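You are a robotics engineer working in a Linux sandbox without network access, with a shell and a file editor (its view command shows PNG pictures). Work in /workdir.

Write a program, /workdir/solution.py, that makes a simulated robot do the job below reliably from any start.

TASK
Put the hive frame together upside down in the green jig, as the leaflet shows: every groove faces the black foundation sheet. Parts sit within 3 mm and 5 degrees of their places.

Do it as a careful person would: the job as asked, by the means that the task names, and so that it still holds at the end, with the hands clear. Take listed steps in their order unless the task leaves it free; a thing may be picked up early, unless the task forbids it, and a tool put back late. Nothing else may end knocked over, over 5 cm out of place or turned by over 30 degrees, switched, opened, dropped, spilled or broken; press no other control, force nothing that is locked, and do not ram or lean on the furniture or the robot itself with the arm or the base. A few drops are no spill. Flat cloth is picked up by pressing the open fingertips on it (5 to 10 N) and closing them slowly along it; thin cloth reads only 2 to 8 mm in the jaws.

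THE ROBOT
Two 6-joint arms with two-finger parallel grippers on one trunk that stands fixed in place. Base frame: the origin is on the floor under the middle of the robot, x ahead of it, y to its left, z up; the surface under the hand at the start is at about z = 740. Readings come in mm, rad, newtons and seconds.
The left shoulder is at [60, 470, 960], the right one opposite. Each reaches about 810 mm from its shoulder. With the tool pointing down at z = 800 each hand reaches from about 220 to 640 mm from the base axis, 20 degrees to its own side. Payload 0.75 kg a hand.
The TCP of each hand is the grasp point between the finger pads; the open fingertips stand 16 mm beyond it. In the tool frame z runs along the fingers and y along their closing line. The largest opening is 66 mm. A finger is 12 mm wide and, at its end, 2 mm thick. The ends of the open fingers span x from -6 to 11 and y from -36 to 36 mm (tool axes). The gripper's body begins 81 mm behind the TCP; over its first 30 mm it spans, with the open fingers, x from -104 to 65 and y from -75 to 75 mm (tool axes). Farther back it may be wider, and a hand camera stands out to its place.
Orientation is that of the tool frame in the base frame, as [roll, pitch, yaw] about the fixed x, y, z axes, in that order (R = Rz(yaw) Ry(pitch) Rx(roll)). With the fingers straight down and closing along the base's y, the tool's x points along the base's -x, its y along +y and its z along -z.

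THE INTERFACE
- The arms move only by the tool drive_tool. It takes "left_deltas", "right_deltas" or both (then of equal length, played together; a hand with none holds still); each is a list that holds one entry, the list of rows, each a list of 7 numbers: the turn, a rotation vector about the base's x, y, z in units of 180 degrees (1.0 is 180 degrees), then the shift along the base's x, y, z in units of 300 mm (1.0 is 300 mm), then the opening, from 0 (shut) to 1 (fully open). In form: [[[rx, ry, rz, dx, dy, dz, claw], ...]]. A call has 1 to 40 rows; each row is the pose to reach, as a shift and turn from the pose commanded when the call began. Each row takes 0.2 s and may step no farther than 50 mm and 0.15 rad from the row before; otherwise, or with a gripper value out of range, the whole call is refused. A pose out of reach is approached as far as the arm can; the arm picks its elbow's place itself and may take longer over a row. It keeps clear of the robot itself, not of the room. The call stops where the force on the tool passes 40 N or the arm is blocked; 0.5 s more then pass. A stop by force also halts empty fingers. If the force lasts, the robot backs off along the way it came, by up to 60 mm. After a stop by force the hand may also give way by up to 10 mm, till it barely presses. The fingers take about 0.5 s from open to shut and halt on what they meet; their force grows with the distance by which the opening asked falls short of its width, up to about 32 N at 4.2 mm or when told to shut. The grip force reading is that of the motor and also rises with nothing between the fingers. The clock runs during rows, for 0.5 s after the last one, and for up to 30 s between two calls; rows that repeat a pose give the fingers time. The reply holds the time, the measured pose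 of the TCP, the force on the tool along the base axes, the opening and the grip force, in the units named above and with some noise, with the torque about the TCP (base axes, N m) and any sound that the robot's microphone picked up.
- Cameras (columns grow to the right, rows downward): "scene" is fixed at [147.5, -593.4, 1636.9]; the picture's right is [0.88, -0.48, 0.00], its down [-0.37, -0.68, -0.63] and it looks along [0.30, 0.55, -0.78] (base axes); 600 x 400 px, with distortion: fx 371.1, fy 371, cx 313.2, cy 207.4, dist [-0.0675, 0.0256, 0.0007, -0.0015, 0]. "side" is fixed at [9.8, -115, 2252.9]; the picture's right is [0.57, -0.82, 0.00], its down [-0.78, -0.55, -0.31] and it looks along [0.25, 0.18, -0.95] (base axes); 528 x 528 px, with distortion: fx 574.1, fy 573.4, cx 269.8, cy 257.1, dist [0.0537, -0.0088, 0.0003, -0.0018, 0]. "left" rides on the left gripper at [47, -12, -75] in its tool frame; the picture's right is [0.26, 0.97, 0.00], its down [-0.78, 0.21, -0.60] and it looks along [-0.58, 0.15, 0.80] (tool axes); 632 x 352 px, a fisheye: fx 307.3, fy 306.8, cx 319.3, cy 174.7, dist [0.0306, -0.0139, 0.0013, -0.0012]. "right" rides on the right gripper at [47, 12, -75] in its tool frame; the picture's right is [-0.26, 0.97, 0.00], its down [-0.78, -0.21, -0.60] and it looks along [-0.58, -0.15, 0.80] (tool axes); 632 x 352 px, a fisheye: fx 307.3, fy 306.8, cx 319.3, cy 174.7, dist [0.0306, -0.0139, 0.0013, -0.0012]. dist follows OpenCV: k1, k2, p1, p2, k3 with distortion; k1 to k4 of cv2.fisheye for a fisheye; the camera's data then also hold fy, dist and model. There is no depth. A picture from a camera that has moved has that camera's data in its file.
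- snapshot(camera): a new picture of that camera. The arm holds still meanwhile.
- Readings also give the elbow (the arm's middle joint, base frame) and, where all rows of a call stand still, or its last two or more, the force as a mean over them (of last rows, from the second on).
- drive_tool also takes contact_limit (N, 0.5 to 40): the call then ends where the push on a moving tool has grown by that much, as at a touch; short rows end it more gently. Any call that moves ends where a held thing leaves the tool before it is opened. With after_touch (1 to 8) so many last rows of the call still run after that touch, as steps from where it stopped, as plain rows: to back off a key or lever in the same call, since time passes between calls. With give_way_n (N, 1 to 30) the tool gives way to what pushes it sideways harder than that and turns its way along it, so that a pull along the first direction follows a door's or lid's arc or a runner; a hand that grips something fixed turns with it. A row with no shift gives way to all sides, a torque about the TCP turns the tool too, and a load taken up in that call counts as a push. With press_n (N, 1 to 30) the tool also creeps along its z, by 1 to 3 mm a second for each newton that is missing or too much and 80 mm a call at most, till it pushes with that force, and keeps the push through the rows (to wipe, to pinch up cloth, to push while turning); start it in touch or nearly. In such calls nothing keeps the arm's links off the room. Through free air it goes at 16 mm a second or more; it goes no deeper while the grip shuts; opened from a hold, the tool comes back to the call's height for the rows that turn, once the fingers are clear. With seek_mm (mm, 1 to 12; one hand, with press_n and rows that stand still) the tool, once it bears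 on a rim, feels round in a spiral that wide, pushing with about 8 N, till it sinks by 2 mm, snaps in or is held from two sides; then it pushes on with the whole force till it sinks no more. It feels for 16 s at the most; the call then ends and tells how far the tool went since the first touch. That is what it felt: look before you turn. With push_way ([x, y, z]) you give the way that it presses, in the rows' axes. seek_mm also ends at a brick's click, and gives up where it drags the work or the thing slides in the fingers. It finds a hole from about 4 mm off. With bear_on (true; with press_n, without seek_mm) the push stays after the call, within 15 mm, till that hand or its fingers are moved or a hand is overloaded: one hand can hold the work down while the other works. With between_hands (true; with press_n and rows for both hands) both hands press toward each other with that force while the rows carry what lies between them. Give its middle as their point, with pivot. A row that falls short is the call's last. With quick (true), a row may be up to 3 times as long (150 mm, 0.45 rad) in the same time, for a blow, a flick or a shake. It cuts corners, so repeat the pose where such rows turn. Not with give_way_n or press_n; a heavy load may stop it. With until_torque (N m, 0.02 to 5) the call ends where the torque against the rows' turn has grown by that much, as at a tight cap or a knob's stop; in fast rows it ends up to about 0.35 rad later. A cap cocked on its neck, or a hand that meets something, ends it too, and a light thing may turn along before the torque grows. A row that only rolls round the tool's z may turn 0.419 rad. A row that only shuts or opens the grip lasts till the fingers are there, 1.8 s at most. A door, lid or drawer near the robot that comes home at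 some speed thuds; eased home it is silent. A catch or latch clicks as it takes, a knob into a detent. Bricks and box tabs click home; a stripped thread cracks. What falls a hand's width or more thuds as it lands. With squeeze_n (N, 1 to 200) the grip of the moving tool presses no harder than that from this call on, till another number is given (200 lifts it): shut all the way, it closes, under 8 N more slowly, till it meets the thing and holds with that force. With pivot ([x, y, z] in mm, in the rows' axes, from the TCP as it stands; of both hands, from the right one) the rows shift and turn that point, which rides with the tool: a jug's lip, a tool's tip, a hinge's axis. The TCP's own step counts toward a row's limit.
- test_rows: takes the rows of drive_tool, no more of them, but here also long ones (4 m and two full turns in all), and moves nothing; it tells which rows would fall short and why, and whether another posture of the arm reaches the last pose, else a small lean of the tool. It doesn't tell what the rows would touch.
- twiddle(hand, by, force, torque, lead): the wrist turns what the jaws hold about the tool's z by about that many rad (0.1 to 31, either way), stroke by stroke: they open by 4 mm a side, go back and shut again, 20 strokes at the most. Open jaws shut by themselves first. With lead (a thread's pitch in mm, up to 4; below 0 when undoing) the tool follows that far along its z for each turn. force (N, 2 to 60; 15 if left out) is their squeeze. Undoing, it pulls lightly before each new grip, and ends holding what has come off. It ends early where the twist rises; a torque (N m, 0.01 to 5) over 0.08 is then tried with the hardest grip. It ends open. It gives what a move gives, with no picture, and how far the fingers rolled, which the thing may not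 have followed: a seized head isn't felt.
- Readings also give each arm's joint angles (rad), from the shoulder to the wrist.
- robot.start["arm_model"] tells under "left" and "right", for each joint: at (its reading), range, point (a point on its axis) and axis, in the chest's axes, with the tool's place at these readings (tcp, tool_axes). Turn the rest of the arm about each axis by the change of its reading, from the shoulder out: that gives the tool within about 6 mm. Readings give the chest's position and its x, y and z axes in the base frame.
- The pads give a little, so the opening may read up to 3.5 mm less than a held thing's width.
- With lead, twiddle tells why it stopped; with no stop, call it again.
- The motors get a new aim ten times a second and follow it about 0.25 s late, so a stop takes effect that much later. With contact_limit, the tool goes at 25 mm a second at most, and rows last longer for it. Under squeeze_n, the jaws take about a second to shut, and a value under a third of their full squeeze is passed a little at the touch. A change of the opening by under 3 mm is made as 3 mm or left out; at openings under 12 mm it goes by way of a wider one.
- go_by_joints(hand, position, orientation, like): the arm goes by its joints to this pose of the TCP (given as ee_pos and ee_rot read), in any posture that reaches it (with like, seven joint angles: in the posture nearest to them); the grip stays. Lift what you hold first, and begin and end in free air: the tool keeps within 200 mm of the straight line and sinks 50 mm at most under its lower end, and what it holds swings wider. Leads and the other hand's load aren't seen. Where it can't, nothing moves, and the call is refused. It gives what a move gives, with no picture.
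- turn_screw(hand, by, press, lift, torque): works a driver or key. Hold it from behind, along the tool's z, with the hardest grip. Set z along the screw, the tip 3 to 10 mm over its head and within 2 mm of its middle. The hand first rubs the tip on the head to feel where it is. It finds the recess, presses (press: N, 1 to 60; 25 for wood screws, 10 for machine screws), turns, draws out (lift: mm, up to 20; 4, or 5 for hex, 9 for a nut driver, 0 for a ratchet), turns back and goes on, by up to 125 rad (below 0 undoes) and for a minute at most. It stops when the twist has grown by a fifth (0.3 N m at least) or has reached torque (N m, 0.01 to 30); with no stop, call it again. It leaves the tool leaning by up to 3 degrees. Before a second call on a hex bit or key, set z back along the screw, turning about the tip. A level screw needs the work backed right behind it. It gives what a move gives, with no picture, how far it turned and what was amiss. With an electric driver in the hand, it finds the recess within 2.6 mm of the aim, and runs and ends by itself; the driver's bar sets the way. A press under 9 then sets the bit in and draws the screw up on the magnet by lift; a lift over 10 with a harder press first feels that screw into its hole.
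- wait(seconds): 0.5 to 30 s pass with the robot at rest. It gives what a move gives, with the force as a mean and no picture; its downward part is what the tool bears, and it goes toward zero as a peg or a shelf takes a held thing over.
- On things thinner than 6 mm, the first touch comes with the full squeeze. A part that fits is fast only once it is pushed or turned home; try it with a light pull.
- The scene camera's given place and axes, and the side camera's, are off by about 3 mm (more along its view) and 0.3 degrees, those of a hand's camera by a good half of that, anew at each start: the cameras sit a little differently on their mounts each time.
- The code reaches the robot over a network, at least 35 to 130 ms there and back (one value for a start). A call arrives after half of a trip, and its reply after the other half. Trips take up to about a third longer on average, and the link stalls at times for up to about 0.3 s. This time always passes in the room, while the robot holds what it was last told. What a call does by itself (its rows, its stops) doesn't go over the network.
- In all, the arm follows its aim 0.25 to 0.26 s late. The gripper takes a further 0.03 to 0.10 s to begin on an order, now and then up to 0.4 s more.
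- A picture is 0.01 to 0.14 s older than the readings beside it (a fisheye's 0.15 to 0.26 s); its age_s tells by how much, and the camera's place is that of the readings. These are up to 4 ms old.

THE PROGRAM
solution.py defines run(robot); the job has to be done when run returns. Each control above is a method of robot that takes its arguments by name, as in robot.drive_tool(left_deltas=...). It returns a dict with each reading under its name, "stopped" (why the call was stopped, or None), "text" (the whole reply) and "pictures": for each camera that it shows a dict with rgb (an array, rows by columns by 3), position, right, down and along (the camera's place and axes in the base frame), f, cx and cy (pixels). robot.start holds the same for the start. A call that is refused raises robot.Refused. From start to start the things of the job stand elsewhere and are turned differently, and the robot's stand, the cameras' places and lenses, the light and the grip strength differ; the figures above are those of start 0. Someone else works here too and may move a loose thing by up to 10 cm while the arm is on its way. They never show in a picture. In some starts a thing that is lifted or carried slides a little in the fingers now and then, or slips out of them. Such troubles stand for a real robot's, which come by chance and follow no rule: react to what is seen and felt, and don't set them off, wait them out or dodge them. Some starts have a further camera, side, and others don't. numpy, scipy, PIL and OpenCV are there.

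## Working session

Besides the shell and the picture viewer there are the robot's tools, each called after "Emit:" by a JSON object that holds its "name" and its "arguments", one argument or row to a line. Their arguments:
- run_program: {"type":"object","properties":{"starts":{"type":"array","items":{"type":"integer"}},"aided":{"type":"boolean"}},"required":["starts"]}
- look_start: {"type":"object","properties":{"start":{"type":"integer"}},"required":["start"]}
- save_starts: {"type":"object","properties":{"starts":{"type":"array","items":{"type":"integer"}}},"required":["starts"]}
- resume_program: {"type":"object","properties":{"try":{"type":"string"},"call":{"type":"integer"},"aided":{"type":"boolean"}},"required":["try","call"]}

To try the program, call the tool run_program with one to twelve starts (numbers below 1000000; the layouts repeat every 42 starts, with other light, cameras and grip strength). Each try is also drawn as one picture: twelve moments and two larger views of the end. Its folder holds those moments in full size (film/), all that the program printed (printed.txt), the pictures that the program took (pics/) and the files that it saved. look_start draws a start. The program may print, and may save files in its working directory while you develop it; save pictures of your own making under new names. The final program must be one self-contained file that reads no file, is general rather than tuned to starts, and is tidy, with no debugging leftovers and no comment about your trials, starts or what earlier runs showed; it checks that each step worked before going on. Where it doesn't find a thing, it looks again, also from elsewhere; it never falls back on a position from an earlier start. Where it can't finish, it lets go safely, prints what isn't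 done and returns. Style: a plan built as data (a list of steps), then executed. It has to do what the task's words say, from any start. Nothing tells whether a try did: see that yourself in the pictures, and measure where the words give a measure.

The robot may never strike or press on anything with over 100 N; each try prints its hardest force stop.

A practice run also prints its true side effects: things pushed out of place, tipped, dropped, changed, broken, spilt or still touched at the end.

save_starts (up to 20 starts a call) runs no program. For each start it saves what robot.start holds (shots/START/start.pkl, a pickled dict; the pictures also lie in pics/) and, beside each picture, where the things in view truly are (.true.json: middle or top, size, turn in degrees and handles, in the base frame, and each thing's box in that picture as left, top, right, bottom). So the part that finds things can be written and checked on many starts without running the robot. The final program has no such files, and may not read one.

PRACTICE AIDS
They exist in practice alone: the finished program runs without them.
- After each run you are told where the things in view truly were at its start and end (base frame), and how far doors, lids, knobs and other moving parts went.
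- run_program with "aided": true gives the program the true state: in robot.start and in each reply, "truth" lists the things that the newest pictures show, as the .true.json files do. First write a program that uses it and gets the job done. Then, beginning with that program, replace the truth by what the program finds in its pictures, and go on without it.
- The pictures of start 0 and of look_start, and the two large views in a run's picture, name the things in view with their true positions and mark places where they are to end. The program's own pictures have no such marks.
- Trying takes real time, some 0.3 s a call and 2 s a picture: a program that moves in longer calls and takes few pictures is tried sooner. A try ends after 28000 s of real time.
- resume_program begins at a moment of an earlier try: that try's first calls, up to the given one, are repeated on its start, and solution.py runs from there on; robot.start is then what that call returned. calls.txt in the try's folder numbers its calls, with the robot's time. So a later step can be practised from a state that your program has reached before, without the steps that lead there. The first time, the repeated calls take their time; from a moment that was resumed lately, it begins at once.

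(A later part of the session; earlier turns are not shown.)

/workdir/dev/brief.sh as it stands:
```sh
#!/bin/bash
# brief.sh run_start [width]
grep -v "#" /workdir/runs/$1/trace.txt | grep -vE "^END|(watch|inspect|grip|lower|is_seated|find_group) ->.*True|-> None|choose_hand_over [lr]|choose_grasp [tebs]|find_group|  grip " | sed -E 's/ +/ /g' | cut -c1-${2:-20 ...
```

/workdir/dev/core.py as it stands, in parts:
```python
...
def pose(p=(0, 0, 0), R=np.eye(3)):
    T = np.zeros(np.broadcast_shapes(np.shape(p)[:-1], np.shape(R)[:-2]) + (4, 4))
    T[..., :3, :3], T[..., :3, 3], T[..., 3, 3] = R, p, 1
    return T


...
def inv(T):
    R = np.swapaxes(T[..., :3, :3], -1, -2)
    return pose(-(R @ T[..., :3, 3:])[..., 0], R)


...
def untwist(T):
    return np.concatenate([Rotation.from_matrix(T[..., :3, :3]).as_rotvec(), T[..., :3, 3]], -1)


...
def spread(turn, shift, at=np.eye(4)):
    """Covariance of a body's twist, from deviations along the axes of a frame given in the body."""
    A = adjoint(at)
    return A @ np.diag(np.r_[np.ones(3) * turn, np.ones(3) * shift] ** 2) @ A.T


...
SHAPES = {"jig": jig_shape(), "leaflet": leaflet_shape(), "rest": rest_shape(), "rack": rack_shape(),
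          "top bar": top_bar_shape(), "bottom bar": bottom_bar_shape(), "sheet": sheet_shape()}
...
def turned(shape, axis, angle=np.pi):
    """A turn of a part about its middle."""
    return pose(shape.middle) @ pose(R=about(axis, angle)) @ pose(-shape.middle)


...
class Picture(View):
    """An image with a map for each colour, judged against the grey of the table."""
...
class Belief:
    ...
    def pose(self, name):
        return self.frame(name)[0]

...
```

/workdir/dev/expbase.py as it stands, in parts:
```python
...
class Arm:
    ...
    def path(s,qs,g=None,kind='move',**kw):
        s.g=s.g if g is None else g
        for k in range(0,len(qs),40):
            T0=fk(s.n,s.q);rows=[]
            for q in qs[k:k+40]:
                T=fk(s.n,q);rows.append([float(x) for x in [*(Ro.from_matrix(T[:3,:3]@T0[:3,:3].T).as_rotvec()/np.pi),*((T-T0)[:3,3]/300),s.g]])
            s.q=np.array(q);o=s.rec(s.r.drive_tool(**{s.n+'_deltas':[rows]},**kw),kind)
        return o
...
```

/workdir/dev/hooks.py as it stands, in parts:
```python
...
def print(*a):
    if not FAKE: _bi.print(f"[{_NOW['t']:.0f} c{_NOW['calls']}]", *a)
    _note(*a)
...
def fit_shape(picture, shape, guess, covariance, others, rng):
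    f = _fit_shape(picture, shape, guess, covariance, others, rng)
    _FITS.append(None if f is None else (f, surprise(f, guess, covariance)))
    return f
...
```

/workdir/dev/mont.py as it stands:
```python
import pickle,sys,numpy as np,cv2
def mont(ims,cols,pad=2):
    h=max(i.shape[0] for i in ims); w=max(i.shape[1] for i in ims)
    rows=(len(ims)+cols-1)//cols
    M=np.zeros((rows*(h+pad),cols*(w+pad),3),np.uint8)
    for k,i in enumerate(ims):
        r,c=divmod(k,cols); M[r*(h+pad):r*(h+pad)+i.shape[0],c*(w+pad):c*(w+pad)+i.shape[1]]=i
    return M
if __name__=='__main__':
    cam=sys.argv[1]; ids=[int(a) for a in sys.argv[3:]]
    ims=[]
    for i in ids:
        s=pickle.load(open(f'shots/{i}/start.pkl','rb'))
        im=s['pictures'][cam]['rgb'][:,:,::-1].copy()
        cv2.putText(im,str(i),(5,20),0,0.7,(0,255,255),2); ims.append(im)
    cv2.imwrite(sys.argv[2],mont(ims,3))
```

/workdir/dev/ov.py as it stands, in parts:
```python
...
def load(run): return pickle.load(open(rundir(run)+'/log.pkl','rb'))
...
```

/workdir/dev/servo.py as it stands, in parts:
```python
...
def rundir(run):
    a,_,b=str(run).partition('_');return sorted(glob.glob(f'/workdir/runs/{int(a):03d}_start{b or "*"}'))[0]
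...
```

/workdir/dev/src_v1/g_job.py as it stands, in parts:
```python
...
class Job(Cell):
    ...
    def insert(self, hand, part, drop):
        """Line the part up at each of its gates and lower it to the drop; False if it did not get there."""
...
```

```bash
cd /workdir; cp -r src dev/src_v4; dev/brief.sh 022_start24 260 | sed -n '/locate end bar B/,/locate sheet/p' | head -70
```

```text
[ 491.8 c199] locate end bar B
[ 491.8 c199] inspect left end bar B
[ 500.0 c202] choose_grasp -> (left, G(p=[ -0. -2. 101.] z=[ 0. 0.8 -0.6] x=[ 0. -0.6 -0.8] w=28.4 c=0.02)) (1.2s cpu)
[ 500.0 c202] close_in left end bar B G(p=[ -0. -2. 101.] z=[ 0. 0.8 -0.6] x=[ 0. -0.6 -0.8] w=28.4 c=0.02) 0
[ 523.9 c214] creep left True q3 2.37 turn [0.3 0.1 0.1] (-28.0 -16.3 26) (-22.0 -14.1 23) (-17.8 -11.7 18) (-14.2 -8.0 14) (-10.0 -5.7 10) (-6.6 -3.8 6) (-2.5 -0.9 2) (-0.3 -0.5 2) (-0.4 0.1 0)
[ 527.9 c217] lift_clear left end bar B
[ 527.9 c217] inspect right end bar B
[ 564.5 c228] inspect -> False (2.4s cpu)
[ 564.5 c228] put left end bar B Way(c=0.01 s=0 roll=0.00 drop=0)
[ 564.5 c228] park right
[ 581.4 c232] watch right end bar B 0.5 4
[ 601.4 c240] lower left end bar B Way(c=0.03 s=0 roll=0.00 drop=0)
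[ 616.5 c248] creep left True q3 0.96 turn [-0.1 -0.2 0.3] (0.2 -0.3 25) (-1.5 0.3 17) (1.6 -0.4 13) (1.7 -0.9 8) (0.3 -0.2 1) (-0.0 0.3 2) (0.2 0.0 2) (-0.5 0.3 -2)
[ 634.7 c258] creep left False q3 0.97 turn [-0.5 -1. -0.4] (0.3 1.2 57) (2.1 -0.8 55) (2.0 -3.8 55) (1.9 -3.1 54) (0.9 -0.9 54) (1.4 -0.8 54) (1.4 -0.5 54) (1.3 -0.4 54)
[ 634.7 c259] watch right end bar B 1.0 2
[ 650.0 c263] height end bar B
[ 650.0 c263] height -> 54.2 (0.0s cpu)
[ 650.0 c263] stir left
[ 663.0 c267] creep left False q3 0.98 turn [-1.3 -1.4 0. ] (2.8 -1.0 54) (3.2 -2.8 54) (3.1 -3.5 53)
[ 663.0 c268] watch right end bar B 1.0 2
[ 667.5 c271] height end bar B
[ 667.5 c271] height -> 52.4 (0.0s cpu)
[ 667.5 c271] stir left
[ 680.3 c275] creep left False q3 0.97 turn [-1.3 -1.1 0.1] (1.5 0.2 52) (2.7 -3.0 52) (2.8 -3.7 52)
[ 680.3 c276] watch right end bar B 1.0 2
[ 685.9 c279] height end bar B
[ 685.9 c279] height -> 51.6 (0.0s cpu)
[ 685.9 c279] stir left
[ 691.8 c280] lower -> False (8.5s cpu)
Trying to stand the right end bar on it: the end bar B did not go in.
[ 693.8 c281] lift_clear left end bar B
[ 693.8 c281] inspect right end bar B
[ 710.3 c289] inspect -> False (3.6s cpu)
[ 710.3 c289] put left end bar B Way(c=0.06 s=0 roll=0.00 drop=0)
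[ 710.3 c289] park right
[ 716.8 c292] watch right end bar B 0.5 4
[ 745.7 c300] lower left end bar B Way(c=0.09 s=0 roll=0.00 drop=0)
[ 757.4 c306] creep left True q3 0.88 turn [0.1 0. 0.1] (0.5 -0.2 26) (-0.4 -0.8 19) (0.7 1.1 14) (0.1 -0.2 7) (1.1 -1.2 3) (-0.1 0.6 -2)
[ 768.8 c313] creep left False q3 0.93 turn [-0.9 -1.2 -0.1] (2.5 0.4 60) (2.3 -1.6 58) (3.2 -2.3 58) (2.9 -1.5 57) (2.6 -1.3 57)
[ 768.8 c314] watch right end bar B 1.0 2
[ 778.5 c318] watch -> False (2.7s cpu)
[ 778.5 c318] height end bar B
[ 778.5 c318] height -> 57.4 (0.0s cpu)
[ 778.5 c318] stir left
[ 791.5 c322] creep left False q3 0.93 turn [-1. -1.4 -0.1] (2.2 -1.4 57) (3.0 -2.9 57) (2.8 -2.0 57)
[ 791.5 c323] watch right end bar B 1.0 2
[ 800.7 c327] height end bar B
[ 800.7 c327] height -> 56.3 (0.0s cpu)
[ 800.7 c327] stir left
[ 813.6 c331] creep left False q3 0.92 turn [-1.2 -1.2 0.2] (3.4 -1.4 56) (3.4 -1.6 56) (3.5 -2.2 55)
[ 813.6 c332] watch right end bar B 1.0 2
[ 821.6 c336] height end bar B
[ 821.6 c336] height -> 51.4 (0.0s cpu)
[ 821.6 c336] stir left
[ 827.7 c337] lower -> False (8.6s cpu)
Trying to stand the right end bar on it: the end bar B did not go in.
[ 829.8 c338] lift_clear left end bar B
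[ 829.8 c338] inspect right end bar B
[ 835.2 c340] put left end bar B Way(c=0.52 s=0 roll=0.00 drop=0)
[ 837.3 c342] watch right end bar B 0.5 4
[ 858.1 c350] lower left end bar B Way(c=0.02 s=0 roll=0.00 drop=0)
[ 879.2 c358] creep left True q3 0.96 turn [ 0.2 -0.3 -0.1] (0.8 0.7 21) (0.3 0.2 17) (1.5 -0.4 11) (1.5 -0.9 7) (-1.0 -0.4 1) (-0.9 -0.2 1) (-0.4 -0.4 1) (-0.3 0.6 -1)
[ 902.6 c371] creep left True q3 1.04 turn [-0.1 -0.3 0.1] (1.0 -1.0 59) (0.7 -0.5 54) (1.4 -0.7 49) (-0.1 1.0 41) (-1.1 0.5 34) (0.8 -0.2 30) (0.4 0.2 24) (0.8 -0.4 19) (0.3 -0.3 13) (0.1 -0.1 7) (0.2 -0.5 1)
[ 902.6 c372] watch right end bar B 1.0 2
[ 911.2 c376] height end bar B
[ 911.2 c376] height -> 0.7 (0.0s cpu)
[ 911.2 c376] height end bar B
[ 911.2 c376] height -> 0.7 (0.0s cpu)
[ 911.2 c376] let_go left 28.9
[ 915.5 c379] watch right end bar B 0.5 3
```

```bash
cd /workdir; dev/brief.sh 022_start44 260 | sed -n '/locate end bar A/,/locate end bar B/p' | head -50
```

```text
[ 288.1 c125] locate end bar A
[ 288.1 c125] inspect left end bar A
[ 294.0 c127] choose_grasp -> (left, G(p=[-2. -0. 75.] z=[ 0.9 0. -0.5] x=[-0.5 0. -0.9] w=9.6 c=0.00)) (1.0s cpu)
[ 294.0 c127] close_in left end bar A G(p=[-2. -0. 75.] z=[ 0.9 0. -0.5] x=[-0.5 0. -0.9] w=9.6 c=0.00) 0
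[ 319.1 c138] creep left True q3 1.64 turn [ 0. -0.8 -0.5] (16.7 27.6 17) (13.8 23.7 14) (10.0 18.4 12) (7.7 14.1 10) (5.6 10.4 7) (4.5 6.3 5) (2.7 1.8 3) (1.7 -0.2 -0)
[ 323.0 c141] lift_clear left end bar A
[ 323.0 c141] inspect right end bar A
[ 328.3 c144] put left end bar A Way(c=0.00 s=0 roll=0.00 drop=0)
[ 328.3 c144] park right
[ 344.8 c148] watch right end bar A 0.5 4
[ 363.8 c156] lower left end bar A Way(c=0.00 s=0 roll=0.00 drop=0)
[ 374.3 c160] creep left True q3 1.00 turn [-0.2 0.2 -0.6] (3.6 -1.7 8) (2.1 -0.9 2) (1.7 -1.3 1) (0.5 -2.1 0)
[ 418.9 c181] creep left False q3 1.04 turn [-0.4 -0.5 -0.1] (3.3 -0.6 47) (3.2 -0.5 44) (2.4 -0.6 39) (1.6 -0.6 35) (3.1 -0.7 34) (1.4 -0.5 28) (2.4 -0.7 21) (1.9 -0.6 17) (2.5 -0.2 11) (4.7 -0.9 12) (3.9 -0.5 10) (7.0 -0.8 10) (5.1 -0.4 10) (6.8 -0.8 11)
[ 418.9 c182] watch right end bar A 1.0 2
[ 424.3 c185] height end bar A
[ 424.3 c185] height -> 10.7 (0.0s cpu)
[ 424.3 c185] stir left
[ 443.2 c191] creep left False q3 1.04 turn [-0.3 -0.8 -0.1] (6.6 -0.3 14) (5.9 -0.4 10) (8.8 -0.7 10) (6.4 -0.7 10) (7.0 -0.9 10)
[ 443.2 c192] watch right end bar A 1.0 2
[ 453.0 c196] height end bar A
[ 453.0 c196] height -> 10.4 (0.0s cpu)
[ 453.0 c196] stir left
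[ 469.2 c201] creep left False q3 1.05 turn [-0.2 -1.3 -0.1] (5.2 -0.5 6) (8.4 -0.7 9) (8.3 -0.8 9) (11.2 -0.6 9)
[ 469.2 c202] watch right end bar A 1.0 2
[ 480.3 c206] height end bar A
[ 480.3 c206] height -> 10.9 (0.0s cpu)
[ 480.3 c206] stir left
[ 486.1 c207] lower -> False (6.4s cpu)
Trying to stand the left end bar on it: the end bar A did not go in.
[ 489.2 c208] lift_clear left end bar A
[ 489.2 c208] inspect right end bar A
[ 493.6 c210] put left end bar A Way(c=0.00 s=0 roll=0.00 drop=0)
[ 493.6 c210] park right
[ 500.5 c213] watch right end bar A 0.5 4
[ 523.5 c221] lower left end bar A Way(c=0.00 s=0 roll=0.00 drop=0)
[ 558.5 c237] creep left False q3 1.07 turn [-0.7 -0.2 -0.5] (2.0 -1.1 21) (1.5 -0.9 19) (2.5 -2.2 19) (1.1 -0.9 13) (2.4 -0.9 9) (1.7 -1.5 6) (1.6 -1.5 3) (1.2 -1.9 3) (1.2 -2.0 3) (1.8 -1.8 5) (1.0 -1.6 1) (1.6 -1.5 4) (2.4 -1.5 3) (2.1 -3.0 4)
[ 574.8 c246] creep left False q3 1.09 turn [-0.5 -0.6 -0.6] (2.0 -2.0 62) (2.4 -2.9 58) (1.6 -1.9 55) (1.5 -1.6 52) (2.2 -4.2 54) (2.1 -4.8 54) (3.9 -2.8 54)
[ 574.8 c247] watch right end bar A 1.0 2
[ 581.5 c251] height end bar A
[ 581.5 c251] height -> 52.7 (0.0s cpu)
[ 581.5 c251] stir left
[ 620.5 c265] creep left False q3 1.10 turn [-0.3 -0.9 -0.1] (2.2 0.4 46) (7.3 -0.7 49) (2.7 0.1 42) (2.3 -0.3 37) (3.7 -0.5 34) (4.8 -0.5 31) (4.5 -0.5 26) (2.5 -0.3 19) (3.3 -0.3 13) (7.9 -0.1 10) (8.3 -0.5 10) (8.6 -0.6 10) (9.6 -0.5 10)
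[ 620.5 c266] watch right end bar A 1.0 2
[ 628.4 c270] height end bar A
[ 628.4 c270] height -> 10.2 (0.0s cpu)
[ 628.4 c270] stir left
[ 644.5 c276] creep left True q3 1.13 turn [-0. -0.1 -0.5] (4.4 0.0 5) (4.8 -0.5 4) (3.1 -0.4 1) (3.6 -0.3 2) (2.9 -0.2 0)
[ 644.5 c277] watch right end bar A 1.0 2
[ 651.1 c281] height end bar A
[ 651.1 c281] height -> 0.5 (0.0s cpu)
```

```bash
cd /workdir; sed -n '/527.9 c217\] lift_clear/,/c281\] lift_clear/p' runs/022_start24/trace.txt | grep "#" | cut -c1-190; echo;  sed -n '/323.0 c141\] lift_clear/,/c208\] lift_clear/p' runs/022_start44/trace.txt | grep -E "#|\*\*" | cut -c1-190
```

```text
[ 538.9 c220]       #62 right jig: True n126 m0.77 f0.96 s5 moved [-0.1  0.7  1.2] g1.0
[ 538.9 c220]       #62 right top bar: True n14 m1.00 f1.00 s0 moved [-0. -0. -0.] g15.0
[ 538.9 c220]       #62 right end bar B: None n116 m0.35 f0.71 s0 | n116 m0.36 f0.72 s0 | n116 m0.38 f0.74 s0 | n86 m0.15 f0.73 s0 moved [0. 0. 0.] g3.8
[ 541.8 c222]       #63 right jig: True n107 m0.80 f0.90 s1 moved [ 0.1 -0.1 -0.6] g1.0
[ 541.8 c222]       #63 right top bar: True n14 m1.00 f1.00 s0 moved [ 0. -0.  0.] g15.0
[ 541.8 c222]       #63 right end bar A: True n31 m0.97 f1.00 s1 moved [ 0.1 -0.  -0.2] g12.0
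[ 541.8 c222]       #63 right end bar B: None n87 m0.44 f0.85 s0 | n87 m0.44 f0.85 s0 | n87 m0.45 f0.85 s0 | n86 m0.42 f0.84 s0 moved [0. 0. 0.] g3.8
[ 553.2 c225]       #64 right end bar A: True n41 m1.00 f1.00 s1 moved [0.2 0.2 0.1] g12.0
[ 553.2 c225]       #64 right end bar B: None n128 m0.39 f0.68 s0 | n127 m0.40 f0.68 s0 | n111 m0.41 f0.79 s0 | n88 m0.16 f0.76 s0 moved [0. 0. 0.] g3.8
[ 564.5 c228]       #65 right end bar B: False n116 m0.29 f0.84 s2 | n117 m0.32 f0.83 s2 | n96 m0.31 f0.82 s1 | n97 m0.34 f0.92 s1 moved [0. 0. 0.] g3.8
[ 586.3 c234]       #67 right jig: True n370 m0.89 f0.94 s4 moved [1.4 0.1 0.3] g1.0
[ 586.3 c234]       #67 right top bar: True n100 m0.97 f1.00 s1 moved [-0.  0.  0.] g15.0
[ 586.3 c234]       #67 right end bar A: True n27 m0.88 f1.00 s0 moved [0.  0.1 0. ] g12.0
[ 586.3 c234]       #67 right end bar B: None n130 m0.37 f0.96 s1 | n128 m0.37 f0.96 s0 | n129 m0.41 f0.97 s1 | n133 m0.44 f0.97 s0 moved [0. 0. 0.] g3.8
[ 594.0 c236]       #68 right jig: True n445 m0.89 f0.95 s0 moved [-0.1 -0.3  0.1] g1.0
[ 594.0 c236]       #68 right top bar: True n133 m0.97 f1.00 s0 moved [-0.1 -0.   0.1] g15.0
[ 594.0 c236]       #68 right end bar A: True n35 m0.90 f1.00 s0 moved [-0.  -0.1  0. ] g12.0
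[ 594.0 c236]       #68 right end bar B: None n110 m0.39 f0.95 s2 | n114 m0.36 f0.94 s1 | n111 m0.35 f0.94 s0 | n122 m0.32 f0.95 s0 moved [0. 0. 0.] g3.8
[ 597.9 c238]       #69 right jig: True n373 m0.91 f0.96 s1 moved [-0.3 -0.1 -0.1] g1.0
[ 597.9 c238]       #69 right top bar: True n58 m0.94 f1.00 s0 moved [ 0.1 -0.1  0. ] g15.0
[ 597.9 c238]       #69 right end bar A: True n74 m0.96 f1.00 s1 moved [-0.  -0.2  0.1] g12.0
[ 597.9 c238]       #69 right end bar B: None n87 m0.40 f1.00 s1 | n87 m0.41 f1.00 s1 | n87 m0.40 f1.00 s1 | n89 m0.36 f1.00 s1 moved [0. 0. 0.] g3.8
[ 601.4 c240]       #70 right jig: True n435 m0.90 f0.95 s0 moved [-0.  -0.5  0. ] g1.0
[ 601.4 c240]       #70 right top bar: True n122 m0.98 f1.00 s0 moved [-0.1 -0.   0. ] g15.0
[ 601.4 c240]       #70 right end bar B: True n115 m0.53 f1.00 s1 | n111 m0.53 f1.00 s1 | n115 m0.52 f1.00 s0 | n113 m0.52 f0.98 s0 moved [-2.4  2.1  0.8] g3.8
[ 616.5 c250]       #72 right jig: True n426 m0.86 f0.94 s0 moved [-0.1  0.   0. ] g1.0
[ 616.5 c250]       #72 right top bar: True n117 m0.97 f1.00 s0 moved [-0.1 -0.   0. ] g15.0
[ 616.5 c250]       #72 right end bar B: True n108 m0.53 f1.00 s2 | n104 m0.53 f1.00 s0 | n104 m0.52 f0.99 s0 | n106 m0.52 f1.00 s0 moved [-0.5  0.5  0.1] g3.8
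[ 644.3 c261]         #74 right jig: True n181 m0.88 f0.91 s0 moved [-0.3 -0.  -0.1] g1.0
[ 644.3 c261]         #74 right top bar: True n22 m0.69 f1.00 s0 | n25 m0.50 f1.00 s0 moved [0. 0. 0.] g15.0
[ 644.3 c261]         #74 right end bar B: True n47 m0.41 f1.00 s1 | n49 m0.69 f1.00 s2 moved [1.  1.2 0.1] g4.6
[ 650.0 c263]         #75 right jig: True n460 m0.84 f0.92 s0 moved [-0.3  0.1  0.1] g1.0
[ 650.0 c263]         #75 right top bar: True n80 m0.94 f0.97 s0 moved [-0.  0. -0.] g15.0
[ 650.0 c263]         #75 right end bar B: None n88 m0.44 f1.00 s1 | n90 m0.43 f1.00 s0 | n89 m0.43 f0.98 s0 | n89 m0.43 f0.99 s0 moved [0. 0. 0.] g4.6
[ 663.0 c269]         #77 right jig: True n456 m0.85 f0.93 s0 moved [-0. -0.  0.] g1.0
[ 663.0 c269]         #77 right top bar: True n80 m0.91 f0.97 s0 moved [-0.  0.  0.] g15.0
[ 663.0 c269]         #77 right end bar B: None n89 m0.37 f1.00 s1 | n89 m0.37 f1.00 s1 | n89 m0.41 f0.99 s0 | n88 m0.43 f0.99 s0 moved [0. 0. 0.] g4.6
[ 667.5 c271]         #78 right jig: True n466 m0.89 f0.96 s1 moved [-0.4  0.3  0.1] g1.0
[ 667.5 c271]         #78 right top bar: True n87 m0.84 f0.93 s0 moved [-0.   0.1 -0. ] g15.0
[ 667.5 c271]         #78 right end bar A: True n40 m0.97 f1.00 s0 moved [ 0.1 -0.1  0. ] g12.0
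[ 667.5 c271]         #78 right end bar B: True n141 m0.83 f0.95 s2 moved [ 1.  -2.3  1.1] g4.6
[ 680.3 c277]         #80 right jig: True n455 m0.91 f0.96 s1 moved [ 0.  -0.2 -0.1] g1.0
[ 680.3 c277]         #80 right top bar: True n84 m0.87 f0.95 s0 moved [ 0.1 -0.   0. ] g15.0
[ 680.3 c277]         #80 right end bar A: True n30 m0.97 f1.00 s0 moved [ 0.1 -0.2 -0.1] g12.0
[ 680.3 c277]         #80 right end bar B: True n122 m0.80 f0.96 s2 moved [ 0.7 -0.6 -0.1] g4.6
[ 685.9 c279]         #81 right jig: True n316 m0.68 f0.76 s1 moved [-0.1 -0.3 -0. ] g1.0
[ 685.9 c279]         #81 right top bar: True n56 m0.87 f1.00 s0 moved [ 0.1 -0.1  0.1] g15.0
[ 685.9 c279]         #81 right end bar B: True n40 m0.35 f1.00 s1 | n48 m0.79 f1.00 s3 moved [0.3 3.4 0.2] g4.6

[ 328.3 c144]       #45 right jig: True n28 m1.00 f1.00 s0 moved [ 0.   0.5 -0.2] g1.0
[ 328.3 c144]       #45 right end bar A: True n132 m0.92 f1.00 s6 moved [2.1 1.4 4.2] g2.8
[ 350.9 c150]       #47 right jig: True n436 m0.86 f0.93 s0 moved [-0.1 -0.3 -0. ] g1.0
[ 350.9 c150]       #47 right top bar: True n296 m0.96 f1.00 s2 moved [ 0.  -0.2 -0. ] g14.0
[ 350.9 c150]       #47 right end bar A: True n94 m0.61 f0.99 s10 | n95 m0.64 f0.99 s6 | n103 m0.97 f1.00 s3 moved [ 3.5  4.2 10.6] g3.8
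[ 354.6 c152]       #48 right jig: True n292 m0.85 f0.94 s1 moved [ 0.1 -0.5 -0.1] g1.0
[ 354.6 c152]       #48 right top bar: True n49 m0.98 f1.00 s0 moved [ 0. -0. -0.] g14.0
[ 354.6 c152]       #48 right end bar A: True n97 m0.90 f1.00 s1 moved [-0.3  0.2  0.4] g4.8
[ 359.5 c154]       #49 right jig: True n268 m0.78 f0.88 s4 moved [-1.7  0.6  0.4] g1.0
[ 359.5 c154]       #49 right top bar: True n100 m0.90 f1.00 s1 moved [-0.1  0.  -0.1] g14.0
[ 359.5 c154]       #49 right end bar A: True n128 m0.69 f1.00 s1 | n123 m0.90 f1.00 s1 moved [1.4 0.7 1.3] g5.8
[ 363.8 c156]       #50 right jig: True n341 m0.81 f0.93 s1 moved [ 0.3 -0.4  0. ] g1.0
[ 363.8 c156]       #50 right top bar: True n46 m0.96 f1.00 s0 moved [-0.   0.1  0. ] g14.0
[ 363.8 c156]       #50 right end bar A: True n87 m0.91 f1.00 s0 moved [ 0.1  0.  -0. ] g6.8
[ 374.3 c162]       #52 right jig: True n324 m0.79 f0.91 s0 moved [-0.  -0.1 -0. ] g1.0
[ 374.3 c162]       #52 right top bar: True n46 m0.96 f1.00 s0 moved [-0.  0.  0.] g14.0
[ 374.3 c162]       #52 right end bar A: True n81 m0.94 f1.00 s0 moved [-0.1 -0.2 -0.2] g7.8
[ 418.9 c182]       #53 left jig: True n42 m0.72 f0.97 s1 moved [0.3 0.2 0.1] g1.0
[ 418.9 c183]         #54 right jig: True n278 m0.85 f0.93 s0 moved [ 0.1 -0.   0.1] g1.0
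[ 418.9 c183]         #54 right top bar: True n25 m0.92 f1.00 s0 moved [-0. -0. -0.] g14.0
[ 418.9 c183]         #54 right end bar A: True n59 m0.99 f1.00 s1 moved [ 0.7 -0.  -0.1] g8.8
[ 424.3 c185]         #55 right jig: True n306 m0.85 f0.93 s1 moved [ 0.1 -0.2  0.1] g1.0
[ 424.3 c185]         #55 right top bar: True n133 m0.66 f1.00 s1 | n131 m0.66 f1.00 s1 moved [ 0.1 -0.1 -0.1] g14.0
[ 424.3 c185]         #55 right end bar A: True n102 m0.81 f1.00 s2 moved [-0.3  0.4 -0.1] g9.8
[ 443.2 c192]       #56 left jig: True n52 m0.79 f0.97 s1 moved [ 0.1  0.1 -0.1] g1.0
[ 447.8 c194]         #57 right jig: True n278 m0.86 f0.95 s1 moved [-0.1  0.3  0.1] g1.0
[ 447.8 c194]         #57 right top bar: True n136 m0.89 f1.00 s2 moved [-0.1 -0.3  0. ] g14.0
[ 447.8 c194]         #57 right end bar A: True n79 m0.89 f1.00 s4 moved [ 0.3 -0.2 -0.7] g10.8
[ 453.0 c196]         #58 right jig: True n292 m0.87 f0.96 s1 moved [ 0.4 -0.  -0.2] g1.0
[ 453.0 c196]         #58 right top bar: True n142 m0.99 f1.00 s0 moved [-0.1 -0.  -0.1] g14.0
[ 453.0 c196]         #58 right end bar A: True n96 m0.88 f1.00 s1 moved [ 0.2 -0.2  0.2] g11.8
[ 469.2 c202]       #59 left jig: True n36 m0.84 f0.98 s1 moved [-0.   0.2  0. ] g1.0
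[ 474.1 c204]         #60 right jig: True n233 m0.79 f0.90 s1 moved [0.  0.2 0.3] g1.0
[ 474.1 c204]         #60 right top bar: True n50 m0.73 f1.00 s3 moved [0.5 0.2 0.2] g14.0
[ 474.1 c204]         #60 right end bar A: True n33 m0.52 f1.00 s2 | n37 m0.97 f1.00 s2 moved [ 1.2 -0.8 -2.1] g12.8
[ 480.3 c206]         #61 right jig: True n343 m0.84 f0.96 s1 moved [ 0.2 -0.5 -0.2] g1.0
[ 480.3 c206]         #61 right top bar: True n118 m0.99 f1.00 s2 moved [ 0.3 -0.2  0.1] g14.0
[ 480.3 c206]         #61 right end bar A: True n117 m0.95 f1.00 s2 moved [ 0.9 -0.3  1. ] g13.8
```

```bash
cd /workdir; python dev/ov.py 22_24 a.png 1.5 2 63 67 69 70 78 80
```

```text
(no output)
```

View /workdir/view/a.png

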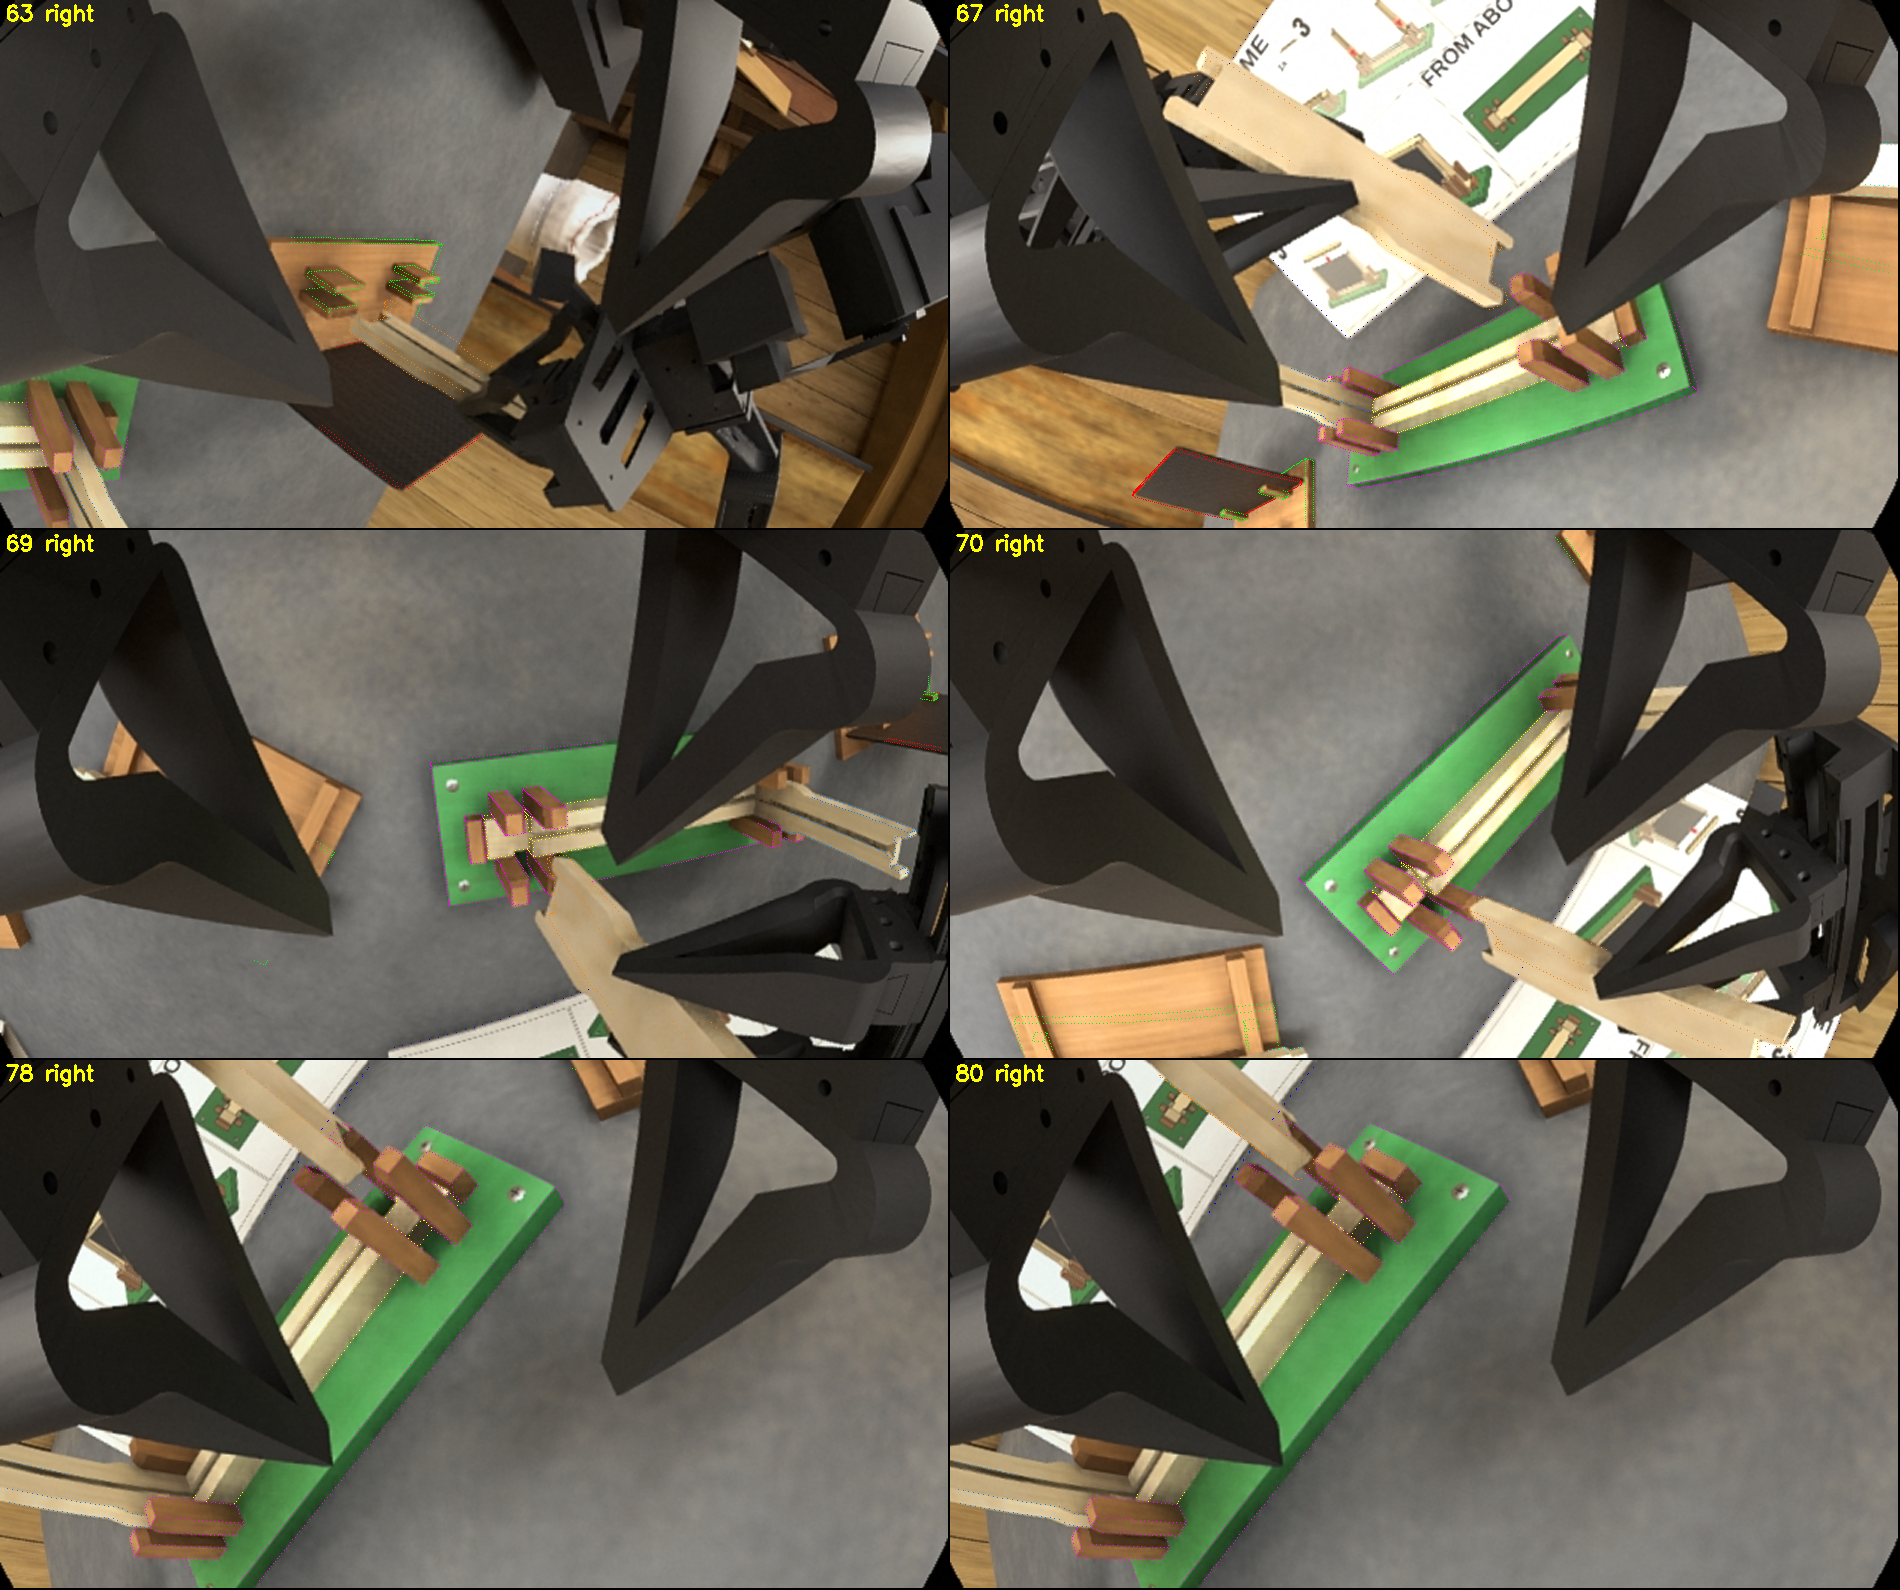

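```bash
cd /workdir; cat > /tmp/r.py <<'E'
import sys;sys.path.insert(0,'/workdir/dev')
from ov import *
L=load('22_24');part='end bar B';rng=np.random.default_rng(0)
for i in (60,61,62,63,64,65,67,68,69,70,72,75,78,80,84,88,89,90,95,100,102):
    e=L[i]
    if part not in e['before']: continue
    p=Picture(e['data'],e['eye'],e['balls'],e['grey']);G=e['before'][part][0]
    oth=[(SHAPES[n],v[0]) for n,v in e['before'].items() if n!=part]
    best=None
    for roll in (-.6,-.3,0,.3,.6):
        f=fit_shape(p,SHAPES[part],G@turned(SHAPES[part],Z,roll),spread((.05,.05,.15),4,pose(SHAPES[part].middle)),oth,rng)
        if f and (best is None or f.matched>best.matched): best=f
    if best: print(i,e['cam'],e['held'],'m%.2f n%.0f'%(best.matched,best.seen),np.degrees(untwist(inv(G)@best.pose)[:3]).round(1))
M=pickle.load(open(rundir('22_24')+'/mov.pkl','rb'))
print([(m['call'],m['read']['left_opening']) for m in M if 'read' in m and 212<m['call']<380][::4])
for m in M:
    if 'truth' in m and m['call'] in (204,217,220,234,240,271,342,344,346): print(m['call'],[(t['centre'],t['yaw'],t['tilt']) for t in m['truth'] if t['name']=='frame end bar'])
E
python /tmp/r.py; sed -n 12,60p dev/servo.py
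```

```text
60 left {} m0.85 n113 [ 0.8 -1.  32.9]
61 left {'left': 'end bar B'} m0.78 n63 [ -0.1   0.4 -21.7]
62 right {'left': 'end bar B'} m0.72 n135 [ -0.5   0.2 -34.5]
63 right {'left': 'end bar B'} m0.94 n81 [  0.5  -0.4 -21. ]
64 right {'left': 'end bar B'} m0.74 n109 [  0.6  -0.  -19.7]
65 right {'left': 'end bar B'} m0.77 n93 [  1.2  -0.2 -34.2]
67 right {'left': 'end bar B'} m0.84 n138 [  1.5  -0.1 -18.1]
68 right {'left': 'end bar B'} m0.86 n135 [  0.8   0.8 -19.7]
69 right {'left': 'end bar B'} m0.94 n95 [  0.9   0.5 -19.9]
70 right {'left': 'end bar B'} m0.90 n129 [  0.9   1.  -19.3]
72 right {'left': 'end bar B'} m0.88 n129 [  0.2   0.5 -19.7]
75 right {'left': 'end bar B'} m0.88 n90 [  0.6  -0.2 -19.5]
78 right {'left': 'end bar B'} m0.87 n101 [-0.4  0.6 -0.5]
80 right {'left': 'end bar B'} m0.94 n63 [  0.7   0.2 -19.8]
84 right {'left': 'end bar B'} m0.88 n124 [  1.    1.4 -18.6]
88 right {'left': 'end bar B'} m0.92 n66 [ -0.    1.4 -18.9]
89 right {'left': 'end bar B'} m0.93 n152 [  1.1  -0.5 -19.1]
90 right {'left': 'end bar B'} m0.91 n73 [  1.2   0.3 -19.8]
95 right {'left': 'end bar B'} m0.89 n108 [  0.9  -0.9 -19.1]
100 right {'left': 'end bar B'} m0.97 n69 [  3.8   0.7 -18. ]
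102 right {'left': 'end bar B'} m0.92 n102 [  2.4   1.7 -15.3]
[(213, 43.8), (218, 28.1), (224, 28.1), (230, 28.1), (237, 28.1), (243, 28.1), (247, 28.1), (253, 28.1), (257, 28.3), (264, 28.3), (270, 28.3), (275, 28.3), (282, 28.4), (290, 28.4), (297, 28.3), (303, 28.3), (309, 28.3), (313, 28.3), (320, 28.4), (326, 28.4), (331, 28.4), (338, 28.4), (345, 28.4), (352, 28.4), (356, 28.4), (362, 28.4), (366, 28.4), (370, 28.4), (377, 44.2)]
204 [([540.0, 228.0, 835.0], 0.0, 0), ([431.0, 400.0, 829.0], -79.0, 0)]
217 [([540.0, 228.0, 835.0], 0.0, 0), ([433.0, 398.0, 882.0], -79.0, 0)]
220 [([540.0, 228.0, 835.0], 0.0, 0), ([435.0, 398.0, 884.0], -79.0, 0)]
234 [([540.0, 228.0, 835.0], 0.0, 0), ([541.0, 31.0, 925.0], 160.0, 1)]
240 [([540.0, 228.0, 835.0], 0.0, 0), ([542.0, 30.0, 925.0], 160.0, 1)]
271 [([540.0, 228.0, 835.0], 0.0, 0), ([542.0, 27.0, 888.0], 160.0, 2)]
342 [([540.0, 228.0, 835.0], 0.0, 0), ([541.0, 34.0, 925.0], 162.0, 2)]
344 [([540.0, 228.0, 835.0], 0.0, 0), ([541.0, 34.0, 925.0], 162.0, 2)]
346 [([540.0, 228.0, 835.0], 0.0, 0), ([541.0, 34.0, 925.0], 162.0, 2)]
            h='left' if 'left_deltas' in m['args'] else 'right';r=np.array(m['args'][h+'_deltas'][0])
            Ts=pose(cmd[h][:3,3]+r[:,3:6]*300,Rotation.from_rotvec(r[:,:3]*np.pi).as_matrix()@cmd[h][:3,:3]);cmd[h]=Ts[-1]
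        else: continue
        out.append(dict(call=m['call'],h=h,T=Ts,c=inverse(h,Ts),q=inverse(h,tool_reading(m['read'],h)),R=tool_reading(m['read'],h),read=m['read'],qr=np.delete(m['read'][h+'_joint angles'],2)))
    return out
if __name__=='__main__':
    last={}
    for m in moves(sys.argv[1]):
        h=m['h']
        if h in last and int(sys.argv[2])<=m['call']<=int(sys.argv[3]):
            l=last[h]
            print(m['call'],h[0],len(m['c']),'dc',(m['c'][-1]-l['c'][-1])*1e3,'dq',(m['q']-l['q'])*1e3,'q-c',(m['q']-m['c'][-1])*1e3,'dp',(m['R']-l['R'])[:3,3],'F',np.round(m['read'][h+'_wrist_force']))
        last[h]=m
    print(last['right']['q'])
```

```bash
cd /workdir; ls; wc -l src/*; cat build.sh; ls dev; ls runs | tail -15
```

```text
build.sh
dev
pics
runs
shots
solution.py
src
start0
view
   241 src/a_geometry.py
   262 src/b_shapes.py
   429 src/c_vision.py
   111 src/d_belief.py
   230 src/e_plan.py
   378 src/f_robot.py
   486 src/g_job.py
  2137 total
#!/bin/bash
# build.sh [dev files...]: solution.py from src (+ optional dev hooks)
cd /workdir; cat src/[a-g]_*.py > dev/core.py; cat dev/core.py "$@" > solution.py
b1.pkl
b1.py
brief.sh
bundle.py
cmp.py
colstat.py
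core.py
dropcfg.py
drops.py
dry.py
exp1.py
exp10.py
exp11.py
exp3.py
exp4.py
exp5.py
exp6.py
exp7.py
exp8.py
exp9.py
expbase.py
f1.py
f10.py
f2.py
f3.py
f4.py
f5.py
f6.py
f7.py
f8.py
f9.py
fake.py
ff.py
flip.py
g1.py
gr.py
hooks.py
j1.py
j2.py
j3.py
j4.py
j5.py
j6.py
jigdist.py
jigs.pkl
jrows.pkl
k1.py
kin.py
lab.py
lab2.py
lab3.py
last_exp_solution.py
lf.py
mask0.pkl
mem.py
mk11.py
mkmask.py
models.py
mont.py
ov.py
p4.py
plot.py
r1.py
reach.py
redis.py
refit.py
resid.py
servo.py
showlog.py
slid.py
src_v1
src_v2
src_v3
src_v4
sub.py
summ.py
t.py
t2.py
vis.py
wh.py
021_start25
021_start26
021_start27
021_start42
022_start15
022_start17
022_start21
022_start24
022_start25
022_start27
022_start42
022_start43
022_start44
022_start45
099_start30
```

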